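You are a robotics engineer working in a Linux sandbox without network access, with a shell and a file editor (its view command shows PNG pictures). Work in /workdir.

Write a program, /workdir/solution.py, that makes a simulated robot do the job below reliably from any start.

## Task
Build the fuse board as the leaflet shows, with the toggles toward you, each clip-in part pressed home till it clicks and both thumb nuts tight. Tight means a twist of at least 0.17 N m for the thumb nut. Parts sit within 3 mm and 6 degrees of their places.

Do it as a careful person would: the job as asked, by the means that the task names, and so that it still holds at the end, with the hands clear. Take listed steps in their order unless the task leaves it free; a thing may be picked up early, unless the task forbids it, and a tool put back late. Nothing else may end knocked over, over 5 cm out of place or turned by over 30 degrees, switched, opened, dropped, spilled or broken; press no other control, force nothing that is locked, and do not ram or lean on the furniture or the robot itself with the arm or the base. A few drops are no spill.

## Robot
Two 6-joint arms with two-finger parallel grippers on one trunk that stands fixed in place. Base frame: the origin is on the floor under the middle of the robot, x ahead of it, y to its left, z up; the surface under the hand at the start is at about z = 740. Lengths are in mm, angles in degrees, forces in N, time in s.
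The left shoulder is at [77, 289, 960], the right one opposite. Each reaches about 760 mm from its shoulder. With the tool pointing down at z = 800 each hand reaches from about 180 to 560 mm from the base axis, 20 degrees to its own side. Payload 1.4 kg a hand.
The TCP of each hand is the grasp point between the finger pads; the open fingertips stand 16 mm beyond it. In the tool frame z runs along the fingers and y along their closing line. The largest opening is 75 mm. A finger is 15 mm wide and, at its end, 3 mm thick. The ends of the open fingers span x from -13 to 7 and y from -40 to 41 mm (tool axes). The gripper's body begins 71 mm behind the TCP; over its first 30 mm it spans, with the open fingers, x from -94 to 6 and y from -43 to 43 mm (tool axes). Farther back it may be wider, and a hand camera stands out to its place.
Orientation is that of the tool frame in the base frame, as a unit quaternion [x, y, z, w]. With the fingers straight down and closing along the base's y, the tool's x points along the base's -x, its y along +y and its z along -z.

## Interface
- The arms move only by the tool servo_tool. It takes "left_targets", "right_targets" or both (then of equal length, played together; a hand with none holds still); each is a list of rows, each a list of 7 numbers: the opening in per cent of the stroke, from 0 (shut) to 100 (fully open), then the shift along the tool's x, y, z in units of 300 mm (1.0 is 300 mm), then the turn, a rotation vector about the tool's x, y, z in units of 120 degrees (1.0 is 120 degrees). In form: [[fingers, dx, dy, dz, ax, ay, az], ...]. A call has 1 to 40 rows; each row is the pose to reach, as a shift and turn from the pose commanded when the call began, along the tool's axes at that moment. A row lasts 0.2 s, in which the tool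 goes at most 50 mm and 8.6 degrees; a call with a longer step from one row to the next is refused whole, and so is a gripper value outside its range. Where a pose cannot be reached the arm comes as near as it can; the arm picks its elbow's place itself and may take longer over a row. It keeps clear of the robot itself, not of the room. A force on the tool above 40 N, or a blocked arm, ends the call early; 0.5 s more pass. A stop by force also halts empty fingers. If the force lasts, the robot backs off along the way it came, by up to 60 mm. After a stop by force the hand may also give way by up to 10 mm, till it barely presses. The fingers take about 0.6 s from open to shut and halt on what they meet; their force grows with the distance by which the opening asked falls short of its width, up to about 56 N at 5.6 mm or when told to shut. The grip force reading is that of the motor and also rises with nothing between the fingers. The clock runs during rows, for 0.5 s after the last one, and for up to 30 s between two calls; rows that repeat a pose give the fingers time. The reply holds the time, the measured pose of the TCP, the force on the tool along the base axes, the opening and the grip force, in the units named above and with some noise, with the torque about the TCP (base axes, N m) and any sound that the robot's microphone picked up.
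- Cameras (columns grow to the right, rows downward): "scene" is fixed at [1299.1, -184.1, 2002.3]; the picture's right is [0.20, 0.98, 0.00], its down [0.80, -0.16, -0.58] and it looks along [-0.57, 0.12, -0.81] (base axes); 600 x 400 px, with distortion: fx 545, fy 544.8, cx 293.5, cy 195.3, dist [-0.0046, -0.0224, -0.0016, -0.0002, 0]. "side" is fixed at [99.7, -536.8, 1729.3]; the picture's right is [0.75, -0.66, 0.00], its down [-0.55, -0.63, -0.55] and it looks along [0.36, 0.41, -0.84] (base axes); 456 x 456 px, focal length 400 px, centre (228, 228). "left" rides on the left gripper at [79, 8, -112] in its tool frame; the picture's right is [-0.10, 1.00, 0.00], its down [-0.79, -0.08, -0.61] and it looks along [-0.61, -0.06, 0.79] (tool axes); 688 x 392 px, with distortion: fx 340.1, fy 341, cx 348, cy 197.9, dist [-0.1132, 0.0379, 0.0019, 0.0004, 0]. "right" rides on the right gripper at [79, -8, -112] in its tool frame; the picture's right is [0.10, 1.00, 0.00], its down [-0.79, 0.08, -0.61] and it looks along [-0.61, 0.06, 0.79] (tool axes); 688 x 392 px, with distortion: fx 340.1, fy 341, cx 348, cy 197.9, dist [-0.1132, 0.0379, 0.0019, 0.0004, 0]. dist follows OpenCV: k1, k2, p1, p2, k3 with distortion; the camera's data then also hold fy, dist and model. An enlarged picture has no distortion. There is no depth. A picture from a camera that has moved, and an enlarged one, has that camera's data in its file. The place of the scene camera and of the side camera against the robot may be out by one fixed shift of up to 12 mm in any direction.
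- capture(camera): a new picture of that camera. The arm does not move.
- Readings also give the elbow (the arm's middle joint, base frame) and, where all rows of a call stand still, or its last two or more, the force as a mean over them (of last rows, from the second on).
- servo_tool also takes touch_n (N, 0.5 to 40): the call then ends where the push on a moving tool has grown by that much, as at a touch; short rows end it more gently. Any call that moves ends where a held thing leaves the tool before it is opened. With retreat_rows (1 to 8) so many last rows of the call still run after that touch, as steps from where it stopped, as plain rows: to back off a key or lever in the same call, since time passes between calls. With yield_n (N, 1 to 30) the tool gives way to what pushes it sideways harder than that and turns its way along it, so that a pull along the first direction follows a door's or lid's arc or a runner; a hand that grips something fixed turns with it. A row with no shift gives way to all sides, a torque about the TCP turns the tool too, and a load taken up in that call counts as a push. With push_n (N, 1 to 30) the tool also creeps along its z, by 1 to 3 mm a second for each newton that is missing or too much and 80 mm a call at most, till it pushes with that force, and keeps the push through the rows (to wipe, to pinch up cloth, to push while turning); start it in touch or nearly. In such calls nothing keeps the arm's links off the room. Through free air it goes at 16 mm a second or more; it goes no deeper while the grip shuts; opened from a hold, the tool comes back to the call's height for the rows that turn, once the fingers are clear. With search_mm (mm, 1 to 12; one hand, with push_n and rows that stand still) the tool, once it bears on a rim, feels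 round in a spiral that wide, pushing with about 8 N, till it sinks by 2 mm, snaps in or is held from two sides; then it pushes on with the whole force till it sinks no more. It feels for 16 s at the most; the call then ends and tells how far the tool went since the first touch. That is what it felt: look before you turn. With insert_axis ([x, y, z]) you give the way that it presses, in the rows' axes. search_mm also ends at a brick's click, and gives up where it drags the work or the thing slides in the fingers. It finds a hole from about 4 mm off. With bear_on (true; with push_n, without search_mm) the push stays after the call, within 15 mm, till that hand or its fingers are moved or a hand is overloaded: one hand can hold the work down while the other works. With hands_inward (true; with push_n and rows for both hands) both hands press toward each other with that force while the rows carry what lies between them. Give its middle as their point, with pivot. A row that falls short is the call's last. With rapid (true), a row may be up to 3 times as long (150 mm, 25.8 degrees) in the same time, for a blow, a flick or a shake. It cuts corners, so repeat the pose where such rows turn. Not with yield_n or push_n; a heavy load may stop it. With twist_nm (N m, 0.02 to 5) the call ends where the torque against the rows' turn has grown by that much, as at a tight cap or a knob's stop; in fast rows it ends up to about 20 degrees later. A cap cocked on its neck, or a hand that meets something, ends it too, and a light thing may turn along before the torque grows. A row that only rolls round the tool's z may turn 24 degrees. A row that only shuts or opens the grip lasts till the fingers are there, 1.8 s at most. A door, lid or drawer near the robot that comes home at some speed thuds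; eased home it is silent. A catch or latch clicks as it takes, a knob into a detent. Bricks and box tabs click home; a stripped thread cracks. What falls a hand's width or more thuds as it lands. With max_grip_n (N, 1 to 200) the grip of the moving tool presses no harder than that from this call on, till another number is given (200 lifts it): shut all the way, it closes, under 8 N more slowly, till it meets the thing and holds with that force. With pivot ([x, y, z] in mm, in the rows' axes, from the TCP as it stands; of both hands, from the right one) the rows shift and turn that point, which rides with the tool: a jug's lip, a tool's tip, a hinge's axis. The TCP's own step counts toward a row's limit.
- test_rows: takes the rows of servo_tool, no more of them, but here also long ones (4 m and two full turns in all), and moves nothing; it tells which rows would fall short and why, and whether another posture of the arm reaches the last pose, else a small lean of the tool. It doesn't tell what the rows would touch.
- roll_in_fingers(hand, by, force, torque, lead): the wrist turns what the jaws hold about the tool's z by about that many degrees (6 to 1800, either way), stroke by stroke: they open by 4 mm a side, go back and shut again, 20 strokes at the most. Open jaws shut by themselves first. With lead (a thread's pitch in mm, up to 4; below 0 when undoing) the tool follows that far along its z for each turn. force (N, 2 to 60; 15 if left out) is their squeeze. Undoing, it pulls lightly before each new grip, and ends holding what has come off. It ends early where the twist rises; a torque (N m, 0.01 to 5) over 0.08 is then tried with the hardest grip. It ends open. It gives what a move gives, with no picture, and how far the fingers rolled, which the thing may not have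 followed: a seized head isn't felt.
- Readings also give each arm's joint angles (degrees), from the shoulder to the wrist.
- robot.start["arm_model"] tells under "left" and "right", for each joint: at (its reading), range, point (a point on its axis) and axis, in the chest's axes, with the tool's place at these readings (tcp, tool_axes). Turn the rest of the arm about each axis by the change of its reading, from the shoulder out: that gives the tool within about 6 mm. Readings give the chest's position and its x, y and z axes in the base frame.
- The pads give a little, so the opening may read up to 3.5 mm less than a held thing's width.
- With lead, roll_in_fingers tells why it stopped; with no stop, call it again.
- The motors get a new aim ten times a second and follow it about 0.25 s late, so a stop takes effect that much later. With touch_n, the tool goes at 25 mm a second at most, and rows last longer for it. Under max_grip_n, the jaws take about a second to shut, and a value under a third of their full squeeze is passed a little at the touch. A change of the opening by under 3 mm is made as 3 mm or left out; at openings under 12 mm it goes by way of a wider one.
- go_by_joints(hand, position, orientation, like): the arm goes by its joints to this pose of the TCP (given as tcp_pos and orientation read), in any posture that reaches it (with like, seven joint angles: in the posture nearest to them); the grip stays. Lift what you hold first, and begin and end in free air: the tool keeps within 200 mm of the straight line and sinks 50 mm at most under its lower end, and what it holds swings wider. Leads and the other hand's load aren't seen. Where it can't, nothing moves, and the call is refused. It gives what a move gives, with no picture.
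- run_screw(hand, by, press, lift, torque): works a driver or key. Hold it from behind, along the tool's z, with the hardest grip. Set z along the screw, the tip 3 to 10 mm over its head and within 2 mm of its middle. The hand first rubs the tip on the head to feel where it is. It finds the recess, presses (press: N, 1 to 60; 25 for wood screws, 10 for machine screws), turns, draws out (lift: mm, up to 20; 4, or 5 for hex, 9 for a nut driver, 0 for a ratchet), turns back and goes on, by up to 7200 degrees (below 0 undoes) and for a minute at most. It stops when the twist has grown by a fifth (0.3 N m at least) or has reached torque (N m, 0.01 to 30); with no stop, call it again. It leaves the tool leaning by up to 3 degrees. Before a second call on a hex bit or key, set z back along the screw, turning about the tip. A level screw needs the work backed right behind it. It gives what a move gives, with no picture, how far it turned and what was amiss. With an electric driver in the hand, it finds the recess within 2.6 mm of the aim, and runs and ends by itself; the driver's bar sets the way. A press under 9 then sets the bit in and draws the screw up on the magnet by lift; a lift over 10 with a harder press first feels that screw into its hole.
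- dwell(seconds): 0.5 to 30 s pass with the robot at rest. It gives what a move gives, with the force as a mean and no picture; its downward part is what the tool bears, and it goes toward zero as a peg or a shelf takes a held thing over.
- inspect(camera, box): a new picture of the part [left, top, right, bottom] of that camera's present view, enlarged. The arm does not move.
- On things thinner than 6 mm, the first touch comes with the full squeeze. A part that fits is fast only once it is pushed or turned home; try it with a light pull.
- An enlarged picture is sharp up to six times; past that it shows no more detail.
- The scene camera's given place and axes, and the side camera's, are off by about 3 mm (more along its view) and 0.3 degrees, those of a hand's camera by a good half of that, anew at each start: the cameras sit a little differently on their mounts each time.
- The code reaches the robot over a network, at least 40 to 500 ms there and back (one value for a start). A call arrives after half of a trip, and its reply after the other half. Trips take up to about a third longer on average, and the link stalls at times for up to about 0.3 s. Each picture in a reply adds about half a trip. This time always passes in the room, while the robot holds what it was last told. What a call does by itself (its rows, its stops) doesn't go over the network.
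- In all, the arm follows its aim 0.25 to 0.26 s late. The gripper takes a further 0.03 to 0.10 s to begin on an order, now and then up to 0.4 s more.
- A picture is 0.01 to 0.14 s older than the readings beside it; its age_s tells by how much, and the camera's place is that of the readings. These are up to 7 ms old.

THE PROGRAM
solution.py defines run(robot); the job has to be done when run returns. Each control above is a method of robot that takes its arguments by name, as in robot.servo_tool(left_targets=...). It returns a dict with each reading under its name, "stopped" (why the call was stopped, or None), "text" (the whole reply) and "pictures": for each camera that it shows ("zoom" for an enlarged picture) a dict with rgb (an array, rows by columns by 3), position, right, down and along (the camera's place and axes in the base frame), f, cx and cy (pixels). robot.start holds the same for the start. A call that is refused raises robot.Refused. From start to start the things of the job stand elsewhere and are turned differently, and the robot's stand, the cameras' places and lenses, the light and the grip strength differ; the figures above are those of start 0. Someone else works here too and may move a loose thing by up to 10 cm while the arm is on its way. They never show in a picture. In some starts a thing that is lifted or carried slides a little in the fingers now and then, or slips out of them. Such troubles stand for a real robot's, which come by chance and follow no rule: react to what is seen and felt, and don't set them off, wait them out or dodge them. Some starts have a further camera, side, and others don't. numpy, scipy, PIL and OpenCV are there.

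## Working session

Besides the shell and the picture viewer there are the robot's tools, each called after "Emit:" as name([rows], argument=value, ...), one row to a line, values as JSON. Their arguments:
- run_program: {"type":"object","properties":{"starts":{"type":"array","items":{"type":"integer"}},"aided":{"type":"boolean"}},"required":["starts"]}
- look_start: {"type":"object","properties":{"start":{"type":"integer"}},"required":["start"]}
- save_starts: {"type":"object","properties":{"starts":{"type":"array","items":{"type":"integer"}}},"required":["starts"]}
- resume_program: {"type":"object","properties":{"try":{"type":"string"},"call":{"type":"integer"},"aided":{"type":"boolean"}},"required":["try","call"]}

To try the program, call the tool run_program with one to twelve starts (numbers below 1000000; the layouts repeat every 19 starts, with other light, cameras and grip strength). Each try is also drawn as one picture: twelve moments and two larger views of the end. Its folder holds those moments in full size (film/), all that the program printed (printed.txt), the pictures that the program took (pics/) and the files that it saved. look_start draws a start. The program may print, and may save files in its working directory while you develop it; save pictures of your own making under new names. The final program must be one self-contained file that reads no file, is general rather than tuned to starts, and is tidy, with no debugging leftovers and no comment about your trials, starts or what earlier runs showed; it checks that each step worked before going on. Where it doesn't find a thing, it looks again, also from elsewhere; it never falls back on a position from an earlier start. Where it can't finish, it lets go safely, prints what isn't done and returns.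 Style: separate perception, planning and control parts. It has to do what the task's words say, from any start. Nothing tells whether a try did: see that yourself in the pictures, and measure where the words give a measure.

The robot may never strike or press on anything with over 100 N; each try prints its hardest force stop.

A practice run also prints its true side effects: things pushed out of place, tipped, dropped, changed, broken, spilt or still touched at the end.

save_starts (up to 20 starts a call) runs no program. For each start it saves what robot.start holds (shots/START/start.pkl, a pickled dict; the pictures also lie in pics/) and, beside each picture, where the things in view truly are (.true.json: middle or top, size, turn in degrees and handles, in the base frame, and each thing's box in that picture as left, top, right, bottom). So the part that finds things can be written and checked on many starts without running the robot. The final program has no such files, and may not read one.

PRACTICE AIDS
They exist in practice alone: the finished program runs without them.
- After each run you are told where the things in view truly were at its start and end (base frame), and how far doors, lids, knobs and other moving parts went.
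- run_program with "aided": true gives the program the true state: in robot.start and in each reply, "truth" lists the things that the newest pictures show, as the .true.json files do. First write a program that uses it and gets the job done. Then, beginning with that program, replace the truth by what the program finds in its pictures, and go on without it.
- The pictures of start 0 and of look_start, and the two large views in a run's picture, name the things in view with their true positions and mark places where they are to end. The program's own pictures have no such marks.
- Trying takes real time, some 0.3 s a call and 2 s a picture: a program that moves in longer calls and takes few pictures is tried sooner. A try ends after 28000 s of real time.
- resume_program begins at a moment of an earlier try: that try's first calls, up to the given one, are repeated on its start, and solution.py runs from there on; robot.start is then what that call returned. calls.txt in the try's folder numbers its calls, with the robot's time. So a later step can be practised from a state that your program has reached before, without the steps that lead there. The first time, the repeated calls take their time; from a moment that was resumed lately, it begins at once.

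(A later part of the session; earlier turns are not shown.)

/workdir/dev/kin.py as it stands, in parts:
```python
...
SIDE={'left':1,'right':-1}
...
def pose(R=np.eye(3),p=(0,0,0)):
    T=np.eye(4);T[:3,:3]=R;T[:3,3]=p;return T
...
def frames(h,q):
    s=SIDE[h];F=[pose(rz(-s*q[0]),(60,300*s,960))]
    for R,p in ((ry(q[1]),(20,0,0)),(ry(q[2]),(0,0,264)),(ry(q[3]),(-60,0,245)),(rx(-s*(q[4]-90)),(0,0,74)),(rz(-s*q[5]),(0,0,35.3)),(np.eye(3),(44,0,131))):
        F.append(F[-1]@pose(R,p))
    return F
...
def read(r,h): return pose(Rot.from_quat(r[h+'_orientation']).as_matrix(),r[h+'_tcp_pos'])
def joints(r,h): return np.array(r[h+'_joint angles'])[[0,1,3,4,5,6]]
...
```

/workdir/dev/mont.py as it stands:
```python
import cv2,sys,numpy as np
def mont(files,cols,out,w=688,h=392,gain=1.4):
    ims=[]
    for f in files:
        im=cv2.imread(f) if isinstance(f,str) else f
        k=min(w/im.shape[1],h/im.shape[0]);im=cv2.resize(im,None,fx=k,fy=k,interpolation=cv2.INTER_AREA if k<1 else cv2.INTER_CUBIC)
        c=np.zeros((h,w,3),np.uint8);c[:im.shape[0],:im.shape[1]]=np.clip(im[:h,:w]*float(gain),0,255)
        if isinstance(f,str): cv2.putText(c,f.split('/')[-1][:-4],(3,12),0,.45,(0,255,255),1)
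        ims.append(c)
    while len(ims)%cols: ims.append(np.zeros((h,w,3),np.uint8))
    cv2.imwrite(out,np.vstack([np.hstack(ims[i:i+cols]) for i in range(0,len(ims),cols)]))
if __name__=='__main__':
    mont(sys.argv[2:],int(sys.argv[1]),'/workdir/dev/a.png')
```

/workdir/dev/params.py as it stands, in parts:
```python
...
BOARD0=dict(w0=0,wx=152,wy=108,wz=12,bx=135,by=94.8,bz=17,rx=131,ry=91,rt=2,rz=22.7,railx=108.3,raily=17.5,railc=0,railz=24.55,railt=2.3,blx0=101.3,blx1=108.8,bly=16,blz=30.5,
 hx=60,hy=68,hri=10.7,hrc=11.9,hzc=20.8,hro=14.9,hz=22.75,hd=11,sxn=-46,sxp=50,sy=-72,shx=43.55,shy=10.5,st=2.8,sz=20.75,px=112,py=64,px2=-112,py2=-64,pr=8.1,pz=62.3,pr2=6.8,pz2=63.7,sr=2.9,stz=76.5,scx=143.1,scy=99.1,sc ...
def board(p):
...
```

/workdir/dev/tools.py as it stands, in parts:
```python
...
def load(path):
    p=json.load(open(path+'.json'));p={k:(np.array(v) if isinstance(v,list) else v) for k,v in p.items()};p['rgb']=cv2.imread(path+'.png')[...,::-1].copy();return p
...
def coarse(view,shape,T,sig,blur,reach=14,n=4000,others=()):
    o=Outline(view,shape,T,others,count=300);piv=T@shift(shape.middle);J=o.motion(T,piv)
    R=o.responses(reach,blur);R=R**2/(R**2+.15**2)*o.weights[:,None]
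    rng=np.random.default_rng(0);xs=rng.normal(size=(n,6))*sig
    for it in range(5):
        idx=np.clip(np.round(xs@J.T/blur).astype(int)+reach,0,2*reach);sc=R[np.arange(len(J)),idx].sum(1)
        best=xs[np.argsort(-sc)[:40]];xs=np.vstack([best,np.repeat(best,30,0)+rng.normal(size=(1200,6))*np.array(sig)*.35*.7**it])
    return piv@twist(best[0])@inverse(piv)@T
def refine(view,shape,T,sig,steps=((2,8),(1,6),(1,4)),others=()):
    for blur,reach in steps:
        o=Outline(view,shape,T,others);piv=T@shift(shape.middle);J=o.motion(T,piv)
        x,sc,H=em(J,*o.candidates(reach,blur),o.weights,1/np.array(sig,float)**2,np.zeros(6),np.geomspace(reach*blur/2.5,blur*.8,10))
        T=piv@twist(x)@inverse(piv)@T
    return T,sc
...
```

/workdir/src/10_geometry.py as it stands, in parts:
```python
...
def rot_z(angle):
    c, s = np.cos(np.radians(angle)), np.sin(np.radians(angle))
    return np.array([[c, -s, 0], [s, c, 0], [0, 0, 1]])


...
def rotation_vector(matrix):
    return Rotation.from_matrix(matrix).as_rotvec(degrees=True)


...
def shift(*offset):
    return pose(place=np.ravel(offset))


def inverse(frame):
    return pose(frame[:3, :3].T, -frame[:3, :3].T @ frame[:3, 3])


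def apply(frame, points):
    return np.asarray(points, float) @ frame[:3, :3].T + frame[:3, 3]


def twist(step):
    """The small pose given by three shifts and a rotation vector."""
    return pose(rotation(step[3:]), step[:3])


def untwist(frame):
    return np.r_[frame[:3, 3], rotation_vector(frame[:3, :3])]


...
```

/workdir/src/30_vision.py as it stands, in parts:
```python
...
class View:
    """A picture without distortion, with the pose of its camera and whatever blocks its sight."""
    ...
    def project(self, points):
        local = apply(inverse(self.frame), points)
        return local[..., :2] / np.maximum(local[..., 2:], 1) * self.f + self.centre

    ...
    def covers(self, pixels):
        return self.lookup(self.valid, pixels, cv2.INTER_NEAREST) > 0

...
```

View /workdir/dev/a.png

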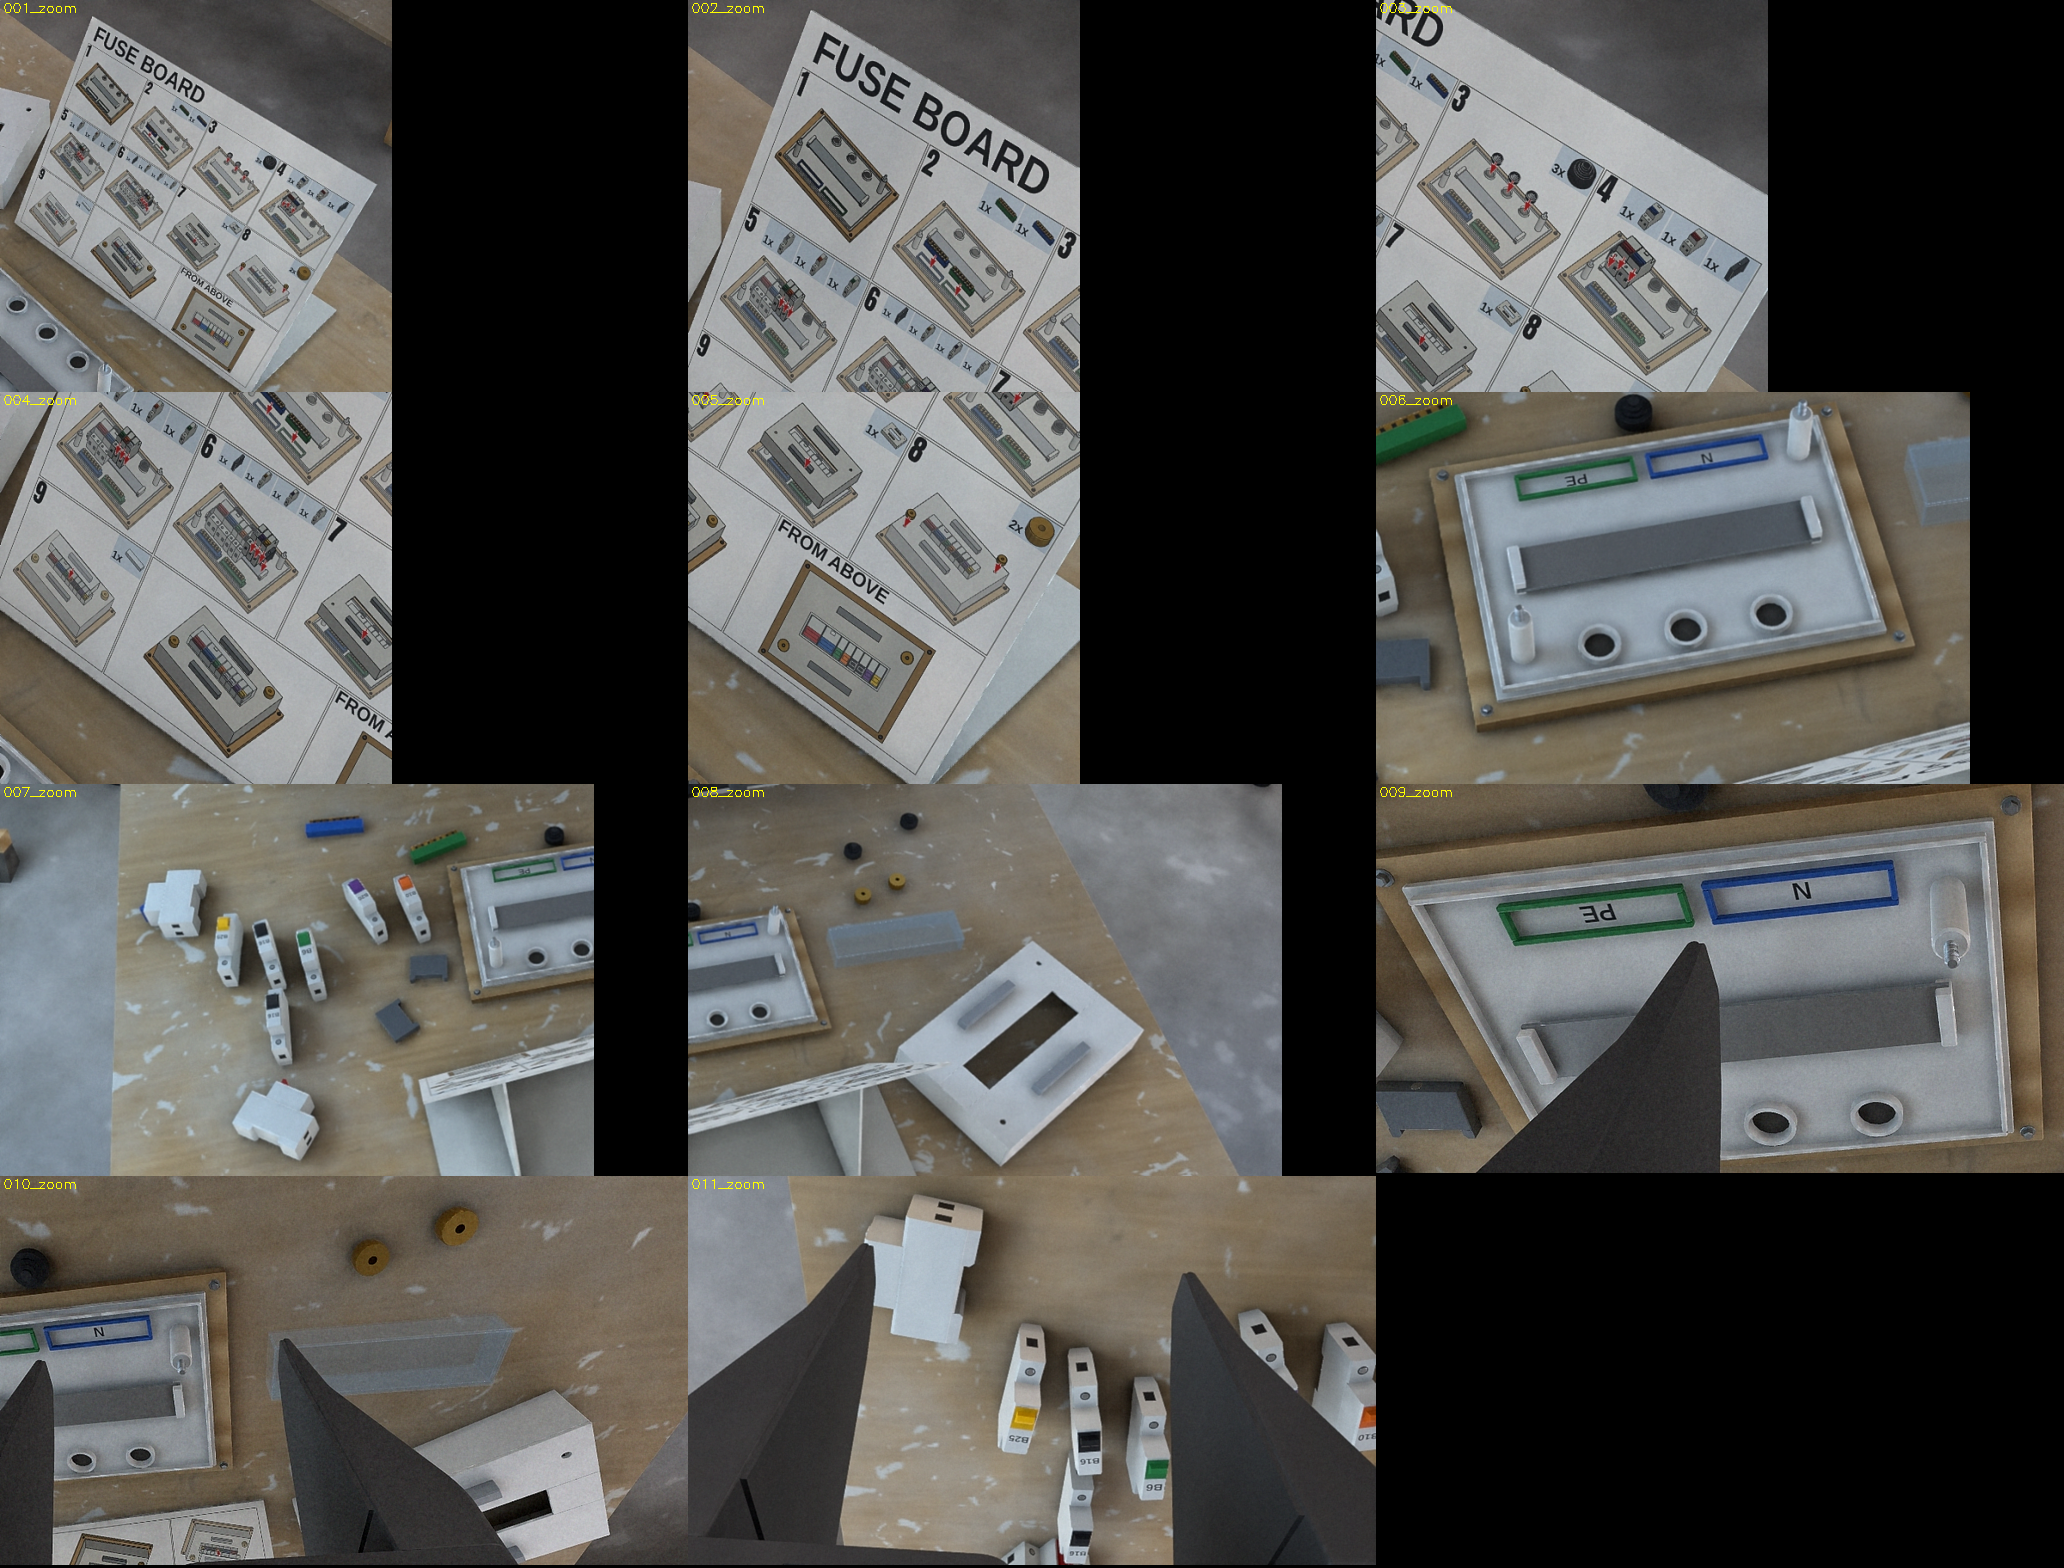

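```bash
cd /workdir && python3 dev/mont.py 2 runs/004_start0/pics/{005,027,032,036}_zoom.png
```

```text
(no output)
```

View /workdir/dev/a.png

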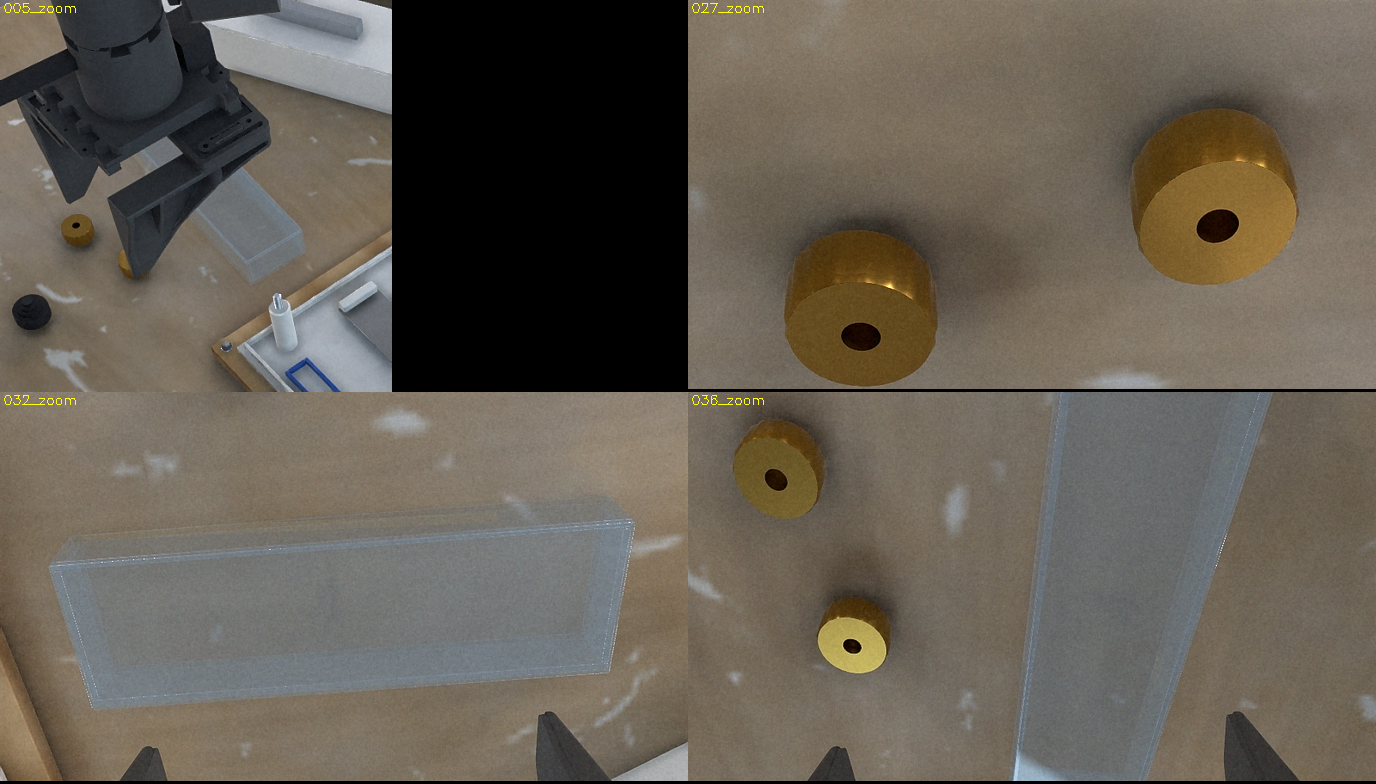

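```bash
cd /workdir && cat > dev/ana6.py <<'E'
exec(open('/workdir/dev/tools.py').read())
import kin
B=board(BOARD0)
OUT={}
for s in (1,2,10,18):
    L=pickle.load(open(f'/workdir/runs/006_start{s}/log.pkl','rb'))
    st=L[0][1]
    pics=[e for e in L if e[0]=='pic']
    v=View(pics[0][3]['zoom'])
    best=[]
    t=time.time()
    for x in (450,480,510):
        for y in (-150,-110,-70,-30,10,50):
            T=coarse(v,B,pose(rot_z(-90),(x,y,740)),[18,14,.1,.1,.1,4],5,n=2000)
            T,sc=refine(v,B,T,[5,5,1,.2,.2,2],steps=((2,8),(1,5)));best.append((sc,T))
    best.sort(key=lambda a:-a[0]);T0=best[0][1]
    T0,sc=refine(v,B,T0,[5,5,5,1,1,2])
    print(s,[round(b[0],2) for b in best[:8]],T0[:3,3],rotation_vector(T0[:3,:3]@rot_z(90)),time.time()-t)
    rows=[];E={'left':np.eye(4),'right':np.eye(4)}
    for e in pics[3:]:
        h=e[1]
        if h not in e[3]: continue
        v=View(e[3][h]);c=v.project(T0[:3,3])
        if not v.covers(c[None])[0]: continue
        cand=[]
        for Ti in (E[h]@T0,T0):
            T=coarse(v,B,Ti,[12,12,10,1.5,1.5,1.5],5);T=coarse(v,B,T,[3,3,3,.7,.7,.7],2)
            cand.append(refine(v,B,T,[10,10,10,3,3,3]))
        T,sc=max(cand,key=lambda a:a[1])
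        if sc>.5:E[h]=T@inverse(T0)
        q=kin.joints(e[2],h)
        print('  ',h,'%.2f'%sc,untwist(inverse(T0)@T),q.round(0))
        rows.append(dict(h=h,sc=sc,T=T,cam=v.frame,q=q,tcp=kin.read(e[2],h),F=e[2][h+'_ft_force'],age=e[3][h].get('age_s')))
    OUT[s]=(T0,rows,st.get('chest position'),st.get('chest axes'))
pickle.dump(OUT,open('/workdir/dev/ana6.pkl','wb'))
E
time python3 dev/ana6.py
```

```text
1 [np.float64(0.59), np.float64(0.59), np.float64(0.58), np.float64(0.58), np.float64(0.58), np.float64(0.58), np.float64(0.58), np.float64(0.58)] [481.03 -54.12 733.85] [-0.01 -0.2   0.13] 0.8003513813018799
   left 0.57 [14.85 12.25 15.22  3.04 -1.65 -0.14] [41. 53. 46. 69. 96. 76.]
   left 0.57 [ 6.44 11.88 26.17  2.75 -1.39  0.38] [ 31.  -4. 132.  18.  76. -13.]
   left 0.56 [ 3.59 15.64 14.9   2.77 -0.62  0.22] [ 28.  20.  84.  60.  76. -62.]
   left 0.53 [10.58 12.57 25.07  2.65 -1.29  0.17] [ 32.  -0. 114.  36.  73.  -4.]
   left 0.58 [15.79  7.16 26.96  2.42 -2.72  0.31] [ 52.   9. 117.  23. 110.  29.]
   left 0.56 [12.8  11.93 14.96  2.66 -1.7   0.07] [38. 45. 57. 59. 96. 19.]
   left 0.56 [ 1.76 13.91 12.89  3.07 -0.25  0.02] [ 19.  24.  87.  54.  63. -62.]
   left 0.54 [ 6.69 13.64 19.99  3.06 -0.58 -0.03] [ 23.   8. 110.  39.  67.  17.]
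   left 0.53 [12.14  8.23 15.32  2.74 -1.65 -0.34] [ 39.  44.  61.  63.  91. -30.]
   left 0.59 [20.33  8.57 26.54  2.56 -3.16  0.11] [ 58.  18.  98.  40. 114.  60.]
   left 0.56 [14.32 10.29 22.81  2.81 -2.5   0.49] [ 52.  27.  94.  40. 116.  73.]
   left 0.53 [13.28 10.47 16.84  2.87 -2.07 -0.06] [ 45.  40.  68.  60. 108.  18.]
   left 0.54 [-0.32 14.26 14.12  2.83  0.09 -0.11] [ 17.  17.  93.  58.  64. -57.]
   right 0.61 [-22.52  11.65  20.52   3.36   3.39  -0.18] [ 19.  27.  92.  44.  67. -58.]
   right 0.55 [-21.43  11.73  28.01   3.58   3.28  -0.17] [ 19.  12. 114.  27.  66. -20.]
   right 0.60 [-40.86   4.19  18.95   1.65   5.21  -0.45] [ 55.  10.  96.  51. 110.  58.]
   right 0.55 [-21.51   7.65  40.83   3.48   3.49  -0.11] [ 25. -28. 153.  15.  80. -49.]
   right 0.55 [-37.18  16.7   26.42   3.43   4.62  -0.44] [35.  4. 86. 77. 87. 37.]
   right 0.62 [-33.12  12.02  17.86   3.24   4.34  -0.4 ] [ 36.  29.  71.  72.  95. -25.]
   right 0.66 [-18.87  18.42  16.37   3.62   3.02  -1.  ] [18. 38. 69. 69. 80. 30.]
   right 0.57 [-18.2   26.75  26.86   4.46   2.59  -0.63] [ 13.  11.  79.  74.  86. -24.]
   right 0.62 [-37.37   2.47  21.63   1.6    5.34  -0.36] [ 55.   5. 112.  44. 116.  54.]
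   right 0.63 [-17.69  13.94  18.13   3.57   3.1   -0.45] [ 15.  33.  82.  45.  60. -53.]
   right 0.65 [-26.15   7.28  13.98   2.62   4.09  -0.39] [ 33.  39.  72.  61.  91. -62.]
   right 0.55 [-34.09  14.65  30.23   3.36   4.37  -0.29] [ 36.  -3. 106.  54.  86.  22.]
   right 0.66 [-23.14  11.4   14.75   2.68   3.9   -0.78] [ 27.  39.  67.  68.  79. -60.]
   right 0.47 [ 8.12 24.73 20.24  4.37 -1.91 -1.68] [-10.  32.  58.  75.  86. -11.]
2 [np.float64(0.6), np.float64(0.6), np.float64(0.6), np.float64(0.6), np.float64(0.59), np.float64(0.59), np.float64(0.59), np.float64(0.58)] [476.16  48.39 741.75] [-0.19  0.37  0.01] 0.8198380470275879
   left 0.52 [-19.92  -4.14  -8.23  -1.53   1.11   0.63] [30. 22. 63. 80. 79. 24.]
   left 0.50 [-14.31   6.22 -13.78  -1.81   1.26   0.72] [ 40.  -2. 132.  13.  94.  31.]
   left 0.52 [-16.53   4.41  -0.43  -1.8    1.8    0.35] [ 38.  42.  61.  72.  89. -11.]
   left 0.50 [-7.7  -1.96 -7.29 -2.99  1.04  0.44] [  9.  25.  82.  65.  61. -76.]
   left 0.45 [-13.39   1.95 -14.65  -2.36   1.09   0.73] [ 28.  -2. 121.  26.  77. -15.]
   left 0.54 [-9.61 -0.81 -9.08 -2.82  1.09  0.39] [ 15.  17.  94.  54.  63. -78.]
   left 0.54 [-16.21   3.61  -3.73  -1.99   2.36   0.52] [  34.   29.   72.   62.   88. -102.]
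   left 0.51 [-18.12   3.03  -1.61  -1.04   1.62   0.73] [ 41.  43.  45.  78. 101.  14.]
   left 0.48 [-13.54   4.3  -14.03  -2.44   1.08   0.96] [ 25.  -1. 129.  20.  84. -19.]
   left 0.55 [-13.73   1.81   0.35  -1.62   1.63   0.43] [41. 51. 45. 72. 92. 46.]
   left 0.48 [-13.51   8.28   3.48  -0.51   1.62   0.42] [ 55.  45.  66.  58. 122.  75.]
   right 0.56 [ 6.91  2.95 -8.5  -1.33 -2.56  2.85] [ 40.  28.  82.  57. 106.  59.]
   right 0.67 [ 4.39 -1.57 -7.69 -0.28 -1.17  2.97] [24. 34. 60. 78. 79. 58.]
   right 0.60 [ 4.8   1.25 -6.34 -0.83 -1.19  3.05] [32. 34. 61. 73. 81. 10.]
   right 0.58 [ 5.66  2.47 -4.44 -1.59 -1.86  3.17] [36. 51. 45. 78. 98. 52.]
   right 0.56 [10.39  8.8  -2.52 -1.33 -2.84  2.7 ] [ 54.  42.  56.  81. 116.  71.]
   right 0.52 [  0.11  -2.82 -13.75  -1.07  -1.46   2.44] [ 20.  -4. 120.  42.  73.  -2.]
   right 0.52 [ 2.81  1.54 -9.75 -1.06 -1.86  2.96] [ 29.  26.  93.  41.  84. -24.]
   right 0.56 [ 6.41  3.25 -9.79 -1.57 -2.47  2.73] [ 37.  27.  90.  45. 103.  61.]
   right 0.52 [ 5.36  4.94 -8.7  -0.89 -1.7   2.59] [31. 28. 89. 39. 87. -0.]
   right 0.49 [  7.23  -4.23 -18.66  -1.27  -2.92   2.66] [ 36. -10. 120.  44.  97. -48.]
   right 0.62 [ 1.97 -4.36 -7.64 -1.53 -0.69  2.89] [ 16.  33.  70.  68.  68. -76.]
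   right 0.61 [ 1.03 -0.93 -7.47 -1.26 -0.69  2.52] [ 13.  34.  75.  58.  61. -62.]
10 [np.float64(0.59), np.float64(0.58), np.float64(0.58), np.float64(0.58), np.float64(0.58), np.float64(0.58), np.float64(0.58), np.float64(0.58)] [482.7  -97.54 747.44] [-0.01 -0.05 -0.33] 0.8175125122070312
   left 0.58 [11.45  2.02  0.03 -0.78 -2.73  2.06] [ 48.   3. 122.  22.  99.  26.]
   left 0.53 [ 9.59  5.96 -1.56  0.15 -2.4   2.53] [ 47.  12.  79.  70. 103.  43.]
   left 0.58 [ 8.4   5.78 -2.62 -0.34 -1.81  2.28] [ 29.  20.  87.  54.  78. -55.]
   left 0.57 [ 7.5   6.06 -3.25 -0.39 -1.62  2.17] [  17.   24.   94.   43.   61. -100.]
   left 0.60 [10.66  6.92  1.3   0.09 -1.96  2.03] [ 27.  18. 100.  35.  84. -28.]
   left 0.57 [10.89  2.45 -3.39 -0.27 -1.8   1.98] [ 30.  27.  85.  51.  77. -47.]
   left 0.57 [ 9.29  1.55 -5.08 -0.34 -2.11  2.25] [ 41.  36.  75.  51.  86. -63.]
   left 0.63 [11.83  2.96 -0.83 -0.67 -2.88  1.83] [ 45.   8. 113.  28.  98.   4.]
   left 0.58 [11.96  0.69 -3.45  0.01 -2.5   2.14] [ 49.  28.  68.  66. 100.   7.]
   left 0.55 [ 8.05  3.25 -5.1  -0.31 -1.84  2.48] [ 34.  37.  68.  65.  80. -58.]
   left 0.49 [ 9.26  5.23 -4.7   0.01 -1.74  2.5 ] [ 35.  43.  54.  71.  89. -36.]
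   left 0.56 [ 9.32  6.34  1.64 -0.56 -2.25  2.13] [ 32.   8. 113.  28.  85.  -9.]
   left 0.60 [12.5   1.17 -4.64 -0.41 -2.25  2.05] [40. 45. 53. 66. 91. 65.]
   right 0.70 [ 0.7   0.86 -6.77 -1.99 -0.58  5.35] [ 35.  37.  76.  60.  99. -77.]
   right 0.54 [ 1.18  5.02 -6.87 -0.08 -0.73  4.59] [ 32.  19. 107.  31.  85. -34.]
   right 0.58 [ 0.82  4.16 -6.   -0.84 -2.33  4.57] [ 49.  16. 109.  29. 111.  25.]
   right 0.61 [ 3.18  5.82 -7.31  0.5  -0.78  4.58] [ 27.  16. 105.  35.  80. -43.]
   right 0.61 [ 0.79  0.94 -8.    0.13 -1.53  4.83] [ 29.   5. 106.  42.  86.  38.]
   right 0.58 [ 1.91 -2.78 -8.43  0.13 -0.9   5.07] [ 29.  11.  80.  71.  87. -32.]
   right 0.58 [-2.31 -4.32 -9.94 -0.53 -1.33  4.97] [ 32.  -6. 117.  45.  92.  -7.]
   right 0.61 [ 5.15  0.97 -5.8  -1.71 -2.28  4.77] [ 40.  30.  86.  41. 110.  62.]
   right 0.74 [ 3.97 -1.73 -9.47 -0.   -0.17  4.87] [ 17.  20.  79.  64.  78. -41.]
   right 0.62 [-0.4  -4.28 -8.08 -0.04 -0.45  5.11] [25. 16. 82. 68. 85.  1.]
   right 0.58 [-3.78 -0.86 -8.67  0.43 -1.21  4.96] [ 26.  -4. 128.  26.  81. -12.]
   right 0.61 [  8.48 -26.96 -13.37  -1.83  -1.11   4.76] [-11.  31.  59.  73.  86. -11.]
18 [np.float64(0.57), np.float64(0.56), np.float64(0.55), np.float64(0.53), np.float64(0.18), np.float64(0.17), np.float64(0.15), np.float64(0.12)] [471.46 100.99 750.68] [-0.   -0.06  0.13] 0.8371627330780029
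   left 0.55 [ 21.11   8.03 -11.81   0.74  -3.55   1.08] [ 61.  19.  89.  60. 116.  28.]
   left 0.54 [12.77 17.81  0.63  1.59 -2.43  0.94] [ 20.  -0. 111.  41.  74. -23.]
   left 0.56 [19.   13.52 -8.93  1.22 -2.96  1.07] [ 46.  21.  85.  59. 104.  35.]
   left 0.53 [12.59 16.08 -1.3   1.15 -2.68  0.84] [ 27.   8. 112.  33.  79. -11.]
   left 0.55 [17.23 13.94  2.57  1.38 -3.07  0.46] [ 38. -25. 138.  28.  93. -14.]
   left 0.58 [20.2  11.59 -9.4   1.   -3.12  0.95] [ 48.  23.  84.  52. 104.  49.]
   left 0.52 [16.32 14.48 -3.38  0.93 -3.25  0.86] [ 39.   4. 112.  37.  93.  -3.]
   left 0.48 [ 20.02   7.96 -13.16   0.83  -3.48   0.96] [ 56.  40.  60.  73. 117.  99.]
   right 0.57 [-1.24  4.91 -8.67 -2.76  0.65 -0.3 ] [ 19.  44.  59.  80.  60. -91.]
   right 0.43 [  1.86   9.11 -11.44  -2.12   0.59  -0.6 ] [ 12.  -4. 121.  35.  72. -34.]
   right 0.51 [  1.93   5.54 -14.45  -1.77   0.44  -0.41] [34.  7. 87. 71. 92. 26.]
   right 0.46 [  2.55   6.9  -13.4   -1.8   -0.04  -0.45] [41. 19. 90. 54. 92. -8.]
   right 0.45 [-1.59  7.2  -6.84 -1.86  0.63 -0.43] [  6.  20.  78.  64.  73. -80.]
   right 0.54 [ -1.23   6.16 -10.42  -2.29   0.6   -0.09] [ 26.  24.  94.  38.  70. -30.]
   right 0.54 [  3.97   8.46 -15.81  -1.71   0.23  -0.28] [ 54.   8.  94.  61. 112.  56.]
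   right 0.51 [  1.12   8.27 -13.1   -2.21   0.59  -0.29] [ 18.   3. 128.  19.  70. -52.]
   right 0.55 [  0.48   7.37 -11.06  -2.     0.42  -0.45] [ 31.  31.  76.  55.  82. -14.]
   right 0.50 [  1.89   8.14 -10.76  -1.96   0.44  -0.7 ] [ 30.  23.  85.  55.  80. -10.]
   right 0.52 [  4.85   9.32 -12.29  -2.29   0.35  -0.71] [  28.   33.   64.   74.   83. -110.]
   right 0.55 [  0.81   8.29 -10.28  -2.09   0.31  -0.68] [ 29.  50.  50.  76.  84. -55.]
   right 0.54 [  3.35   9.88 -12.37  -1.66   0.2   -0.53] [ 52.  34.  76.  57. 108.  27.]
real	0m21.749s
user	0m42.034s
sys	0m0.617s
```

```bash
cd /workdir && cat > dev/ana6b.py <<'E'
exec(open('/workdir/dev/tools.py').read())
import kin
from scipy.optimize import least_squares
for s in range(0,19,3):
    st=pickle.load(open(f'/workdir/shots/{s}/start.pkl','rb'));print(s,st['chest position'],st['chest axes'],st['left_tcp_pos'],st['right_tcp_pos'],list(st['pictures']))
OUT=pickle.load(open('/workdir/dev/ana6.pkl','rb'))
AX=[2,1,1,1,0,2]
def grav(h,q):
    F=kin.frames(h,q)
    ms=[(1,(0,0,132),1.3),(2,(-60,0,120),1.),(3,(0,0,40),.45),(4,(0,0,20),.35),(5,(10,0,50),.8)]
    tau=np.zeros(6)
    for j in range(6):
        ax=F[j][:3,AX[j]]*(1 if j in(1,2,3) else -kin.SIDE[h])
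        for l,c,m in ms:
            if l>=j: tau[j]+=ax@np.cross((apply(F[l],c)-F[j][:3,3])/1000,[0,0,-9.81*m])
    return tau
def fit(s,mode):
    T0,rows,_,_=OUT[s];rows=[r for r in rows if r['sc']>.42 and r['q'][0]>-5]
    for r in rows: r['g']=grav(r['h'],r['q']);r['mount']=inverse(r['tcp'])@r['cam'];r['rel']=inverse(r['cam'])@r['T']
    sig=np.r_[[3]*6,[2,2,2,.25,.25,.25],np.array([.3,.3,.3,1,1,1])*mode[0],np.array([.02]*6)*mode[1],np.array([3,3,3,.5,.5,.5])*mode[2],np.array([1.]*6)*mode[3],np.array([3.]*6)*mode[4]]+1e-6
    n=len(sig)
    def res(x,full=False):
        Tb=T0@twist(x[-6:]);R=[]
        for r in rows:
            p=(x[:n] if r['h']=='left' else x[n:2*n])*sig
            q=r['q']+p[:6]+p[12:18]*r['g']+p[18:24]*(r['q']-[30,20,90,50,90,0])+p[30:36]*np.sin(np.radians(2*r['q']))
            F=kin.frames(r['h'],q);T=F[0]
            for j in range(1,7): T=T@inverse(F[j-1])@F[j]@(shift(0,0,p[36+j-1]))
            base=shift(60,300*kin.SIDE[r['h']],960)
            cam=base@twist(p[24:30])@inverse(base)@T@r['mount']@twist(p[6:12])
            R.append(untwist(inverse(Tb)@cam@r['rel']))
        R=np.array(R)
        if full: return R
        return np.r_[(R/[.4,.4,.6,.12,.12,.06]).ravel(),x[:-6],x[-6:]/[10,10,10,.3,.3,.5]]
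    o=least_squares(res,np.zeros(2*n+6),loss='soft_l1',f_scale=2,max_nfev=15)
    R=res(o.x,True);print(s,mode,'cost %.0f'%o.cost,'rms',R.std(0),'board',(T0@twist(o.x[-6:]))[:3,3])
    for k in (0,1):
        p=o.x[k*n:k*n+n]*sig;print('     off',p[:6],'mount',p[6:12],*[p[12+6*i:18+6*i]*(100 if i==1 else 1) for i in range(5) if mode[i]])
    return R,rows
for s in OUT:
    for mode in ((0,0,0,0,0),(1,0,0,0,0),(1,1,0,0,0),(1,0,1,0,0)): fit(s,mode)
E
time python3 dev/ana6b.py
```

```text
0 [0.0, -0.1, 960.0] [[1.0, 0.0004, 0.0], [-0.0004, 1.0, 0.0], [0.0, 0.0, 1.0]] [314.4, 108.4, 987.9] [255.3, -470.6, 983.2] ['scene', 'right', 'left', 'side']
3 [0.1, 0.0, 960.1] [[1.0, 0.0, 0.0], [0.0, 1.0, 0.0], [0.0, 0.0, 1.0]] [273.5, 20.9, 989.2] [216.2, -510.7, 984.2] ['scene', 'right', 'left', 'side']
6 [-0.0, -0.0, 960.0] [[1.0, 0.0, 0.0], [0.0, 1.0, 0.0], [0.0, 0.0, 1.0]] [316.0, 118.0, 986.7] [260.5, -470.1, 1025.7] ['scene', 'right', 'left', 'side']
9 [0.1, -0.2, 960.0] [[1.0, 0.0004, 0.0], [-0.0004, 1.0, 0.0], [0.0, 0.0, 1.0]] [259.1, 93.3, 1018.7] [270.6, -456.3, 983.3] ['scene', 'right', 'left', 'side']
12 [-0.0, 0.0, 960.0] [[1.0, 0.0, 0.0], [0.0, 1.0, 0.0], [0.0, 0.0, 1.0]] [302.9, 386.0, 983.9] [192.2, -516.3, 984.0] ['scene', 'right', 'left', 'side']
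15 [0.3, 0.0, 959.9] [[1.0, 0.0, 0.0], [0.0, 1.0, 0.0], [0.0, 0.0, 1.0]] [293.1, 406.1, 979.1] [290.6, -269.1, 986.3] ['scene', 'right', 'left', 'side']
18 [-0.0, 0.0, 960.1] [[1.0, 0.0004, 0.0], [-0.0004, 1.0, 0.0], [0.0, 0.0, 1.0]] [299.4, 147.9, 987.1] [282.7, -431.5, 984.6] ['scene', 'right', 'left', 'side']
1 (0, 0, 0, 0, 0) cost 281 rms [1.51 0.8  0.88 0.23 0.14 0.2 ] board [466.67 -56.16 741.12]
     off [ 0.29  0.79  0.07  3.11 -1.3  -0.6 ] mount [ 1.89  4.13 -2.29  0.08  0.2   0.08]
     off [-0.44  0.44  0.28  4.52  1.08 -0.25] mount [-0.43  1.63 -2.03  0.23 -0.16 -0.1 ]
1 (1, 0, 0, 0, 0) cost 254 rms [1.38 0.74 0.85 0.22 0.11 0.19] board [464.69 -55.83 733.71]
     off [ 0.25  0.94 -0.11  2.78 -1.51 -0.47] mount [ 2.11  1.74 -0.28  0.02  0.17  0.06] [-0.    0.    0.13 -0.11  1.02 -1.29]
     off [-0.35  0.91  1.13  4.13  0.96 -0.22] mount [-1.01 -0.39 -0.12  0.17 -0.1  -0.04] [ 0.   -0.01 -0.08  0.03  1.12 -0.08]
1 (1, 1, 0, 0, 0) cost 221 rms [1.22 0.6  0.9  0.21 0.11 0.17] board [465.32 -54.57 731.9 ]
     off [ 0.1   1.31 -0.14  2.54 -1.56 -0.61] mount [ 2.32  1.65 -0.78 -0.08  0.13  0.03] [-0.   -0.    0.14  0.06 -0.07 -1.12] [-0.56 -0.06 -0.01  0.27 -1.65 -0.01]
     off [-0.2   2.13  0.23  3.82  0.97 -0.09] mount [-1.37 -0.   -1.54  0.11 -0.03  0.02] [-0.   -0.08  0.05 -0.23  1.46 -0.46] [-1.57  0.29 -0.05  0.28 -0.41 -0.22]
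1 (1, 0, 1, 0, 0) cost 249 rms [1.35 0.7  0.85 0.22 0.11 0.19] board [468.24 -53.   738.7 ]
     off [-0.17  0.6   0.06  2.97 -1.5  -0.53] mount [ 2.27  2.35 -0.97  0.02  0.15  0.04] [-0.    0.02  0.09 -0.04  0.92 -1.34] [-1.21 -0.68 -2.11  0.02 -0.64  0.  ]
     off [-0.    1.15  1.18  3.93  0.98 -0.25] mount [-1.11 -0.84  0.3   0.2  -0.09 -0.03] [-0.   -0.01 -0.05  0.01  1.4  -0.12] [ 2.25  0.58  1.63  0.14 -0.88  0.  ]
2 (0, 0, 0, 0, 0) cost 196 rms [0.84 0.81 0.75 0.27 0.23 0.15] board [495.85  51.27 733.89]
     off [-0.7   1.24 -0.07 -3.15 -0.98 -0.82] mount [-1.35  2.98  0.51  0.14  0.07  0.12]
     off [-0.49  1.01 -0.25 -2.68 -0.62  2.4 ] mount [-0.93  1.14 -0.17  0.33 -0.16 -0.05]
2 (1, 0, 0, 0, 0) cost 179 rms [0.88 0.71 0.65 0.28 0.19 0.14] board [493.77  50.52 728.16]
     off [-0.58  1.38  0.51 -3.35 -1.09 -0.84] mount [-1.2   1.08  2.04  0.09  0.04  0.09] [-0.    0.   -0.05  0.12  0.92 -0.1 ]
     off [-0.56  0.74 -0.37 -3.02 -0.76  2.58] mount [-1.11 -0.47  0.99  0.32 -0.11 -0.01] [-0.    0.02  0.18 -0.44  0.77  0.11]
2 (1, 1, 0, 0, 0) cost 159 rms [0.8  0.64 0.67 0.27 0.17 0.13] board [494.37  49.16 727.57]
     off [-0.49  3.08 -0.25 -3.76 -1.17 -0.86] mount [-1.81  1.42  0.48  0.05  0.08  0.15] [ 0.   -0.14  0.05  0.27  1.77 -0.85] [-1.25  1.07 -0.21  0.47  0.39 -0.21]
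     off [-0.69  1.09 -0.31 -3.12 -0.72  2.48] mount [-0.91 -0.63  1.28  0.29 -0.12 -0.03] [ 0.   -0.03  0.19 -0.34  0.11  0.4 ] [ 0.29 -0.33 -1.02 -0.84 -0.64  0.06]
2 (1, 0, 1, 0, 0) cost 169 rms [0.82 0.71 0.67 0.28 0.19 0.14] board [495.6   50.67 734.23]
     off [-0.58  1.23  0.64 -3.31 -1.2  -0.83] mount [-1.05  1.39  1.52  0.07  0.02  0.07] [ 0.    0.   -0.06  0.06  0.83 -0.11] [-0.67 -0.32  0.03  0.25 -0.7   0.02]
     off [-0.54 -0.33 -0.12 -3.01 -0.84  2.64] mount [-1.2  -0.42  0.39  0.21 -0.11 -0.  ] [ 0.    0.01  0.14 -0.48  0.03  0.25] [-0.59  0.12  0.6  -0.64  0.21 -0.02]
10 (0, 0, 0, 0, 0) cost 217 rms [1.04 0.78 0.7  0.2  0.16 0.2 ] board [480.61 -90.65 731.25]
     off [-0.82  0.62  1.06  0.27  0.54 -2.47] mount [ 1.04  2.25 -2.27  0.04 -0.11 -0.1 ]
     off [ 1.09  0.79  0.54 -1.36  0.62  5.3 ] mount [ 0.03  1.59  3.03  0.07 -0.06 -0.01]
10 (1, 0, 0, 0, 0) cost 265 rms [1.43 0.8  0.86 0.24 0.21 0.2 ] board [482.21 -97.01 745.46]
     off [-0.22  0.08 -0.62  1.45  0.85 -2.35] mount [ 0.49  2.57 -1.8  -0.01 -0.06 -0.04] [-0.   -0.   -0.04  0.81 -0.54  0.05]
     off [ 0.61 -1.32  1.23 -0.73  1.03  5.01] mount [ 1.03  4.33  0.39  0.07 -0.1  -0.08] [-0.    0.07 -0.12  0.41 -0.63 -0.25]
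10 (1, 1, 0, 0, 0) cost 220 rms [1.1  0.72 0.74 0.25 0.15 0.19] board [481.39 -95.04 742.08]
     off [-0.46  1.15 -1.3   1.8   0.51 -2.51] mount [ 0.97  4.48 -4.31 -0.02 -0.06 -0.06] [ 0.   -0.03  0.09 -0.31 -0.79  0.2 ] [-0.92  0.3   0.08 -0.68 -1.08  0.04]
     off [0.74 0.16 0.63 0.17 0.83 5.2 ] mount [ 0.52  3.38  1.48  0.13 -0.09 -0.05] [-0.   -0.02 -0.16 -0.3   0.1  -0.71] [-0.54  0.78 -0.01 -1.2   0.03  0.07]
10 (1, 0, 1, 0, 0) cost 205 rms [0.99 0.8  0.59 0.2  0.15 0.19] board [483.14 -94.04 737.18]
     off [-0.45  0.26 -0.44  0.37  0.39 -2.45] mount [ 1.05  0.92 -1.19 -0.03 -0.09 -0.09] [ 0.    0.01  0.27 -0.07  0.37 -0.14] [ 1.95 -0.5   1.1   0.24 -0.77  0.01]
     off [ 0.64 -0.26  1.58 -1.33  0.51  5.3 ] mount [-0.32  1.34  3.2   0.01 -0.04  0.03] [-0.   -0.   -0.18  0.21 -0.46 -1.17] [-2.    0.18 -0.26 -0.66 -0.14  0.02]
18 (0, 0, 0, 0, 0) cost 259 rms [1.37 1.04 1.84 0.25 0.18 0.15] board [474.02 102.95 749.42]
     off [-0.46  0.74 -2.74  5.17  0.7  -1.  ] mount [-2.42  1.64 -0.66  0.22  0.05  0.15]
     off [ 0.99 -0.79  0.09 -0.05  0.6  -0.4 ] mount [ 1.39  2.68 -4.94 -0.03 -0.08 -0.13]
18 (1, 0, 0, 0, 0) cost 200 rms [1.28 0.86 0.85 0.22 0.16 0.16] board [475.32 108.27 740.37]
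     off [-1.01  0.4  -0.18  3.58  0.68 -1.13] mount [-1.15  0.01  1.26  0.18  0.02  0.08] [-0.    0.02 -0.15  0.41  0.68 -0.25]
     off [ 1.34 -0.65 -1.06 -0.99  0.51 -0.49] mount [ 0.22  1.46 -1.13 -0.03 -0.12 -0.1 ] [-0.    0.07  0.24  0.25  0.71 -1.23]
18 (1, 1, 0, 0, 0) cost 182 rms [1.2  0.83 0.73 0.19 0.16 0.15] board [476.6  109.44 739.41]
     off [-1.01  0.77 -0.87  3.65  0.85 -1.3 ] mount [-0.78 -0.55  0.98  0.05 -0.    0.04] [-0.   -0.   -0.03 -0.01  1.26 -0.06] [-0.71  0.03 -0.22 -0.8  -0.02  0.07]
     off [ 1.39 -0.25 -1.08 -1.64  0.53 -0.42] mount [ 0.37  1.07 -1.39  0.02 -0.1  -0.1 ] [-0.    0.04  0.25  0.62  2.8  -0.7 ] [-0.65 -0.08 -0.2   0.56  1.94 -0.08]
18 (1, 0, 1, 0, 0) cost 186 rms [1.24 0.8  0.93 0.19 0.15 0.15] board [480.12 103.96 743.13]
     off [-0.78 -0.31  0.68  2.59  0.72 -1.52] mount [ 0.01 -1.14  0.9  -0.01 -0.04 -0.02] [-0.   -0.02 -0.14  0.13 -0.55 -0.28] [ 1.63 -1.8   2.56  0.38  0.37  0.02]
     off [ 0.69 -0.46 -1.02 -0.91  0.45 -0.53] mount [ 0.06  1.73 -1.15 -0.   -0.07 -0.06] [-0.    0.07  0.22  0.25  0.89 -1.33] [-2.48  1.51 -1.79 -0.3  -1.1   0.02]
real	1m28.873s
user	1m50.473s
sys	0m0.076s
```

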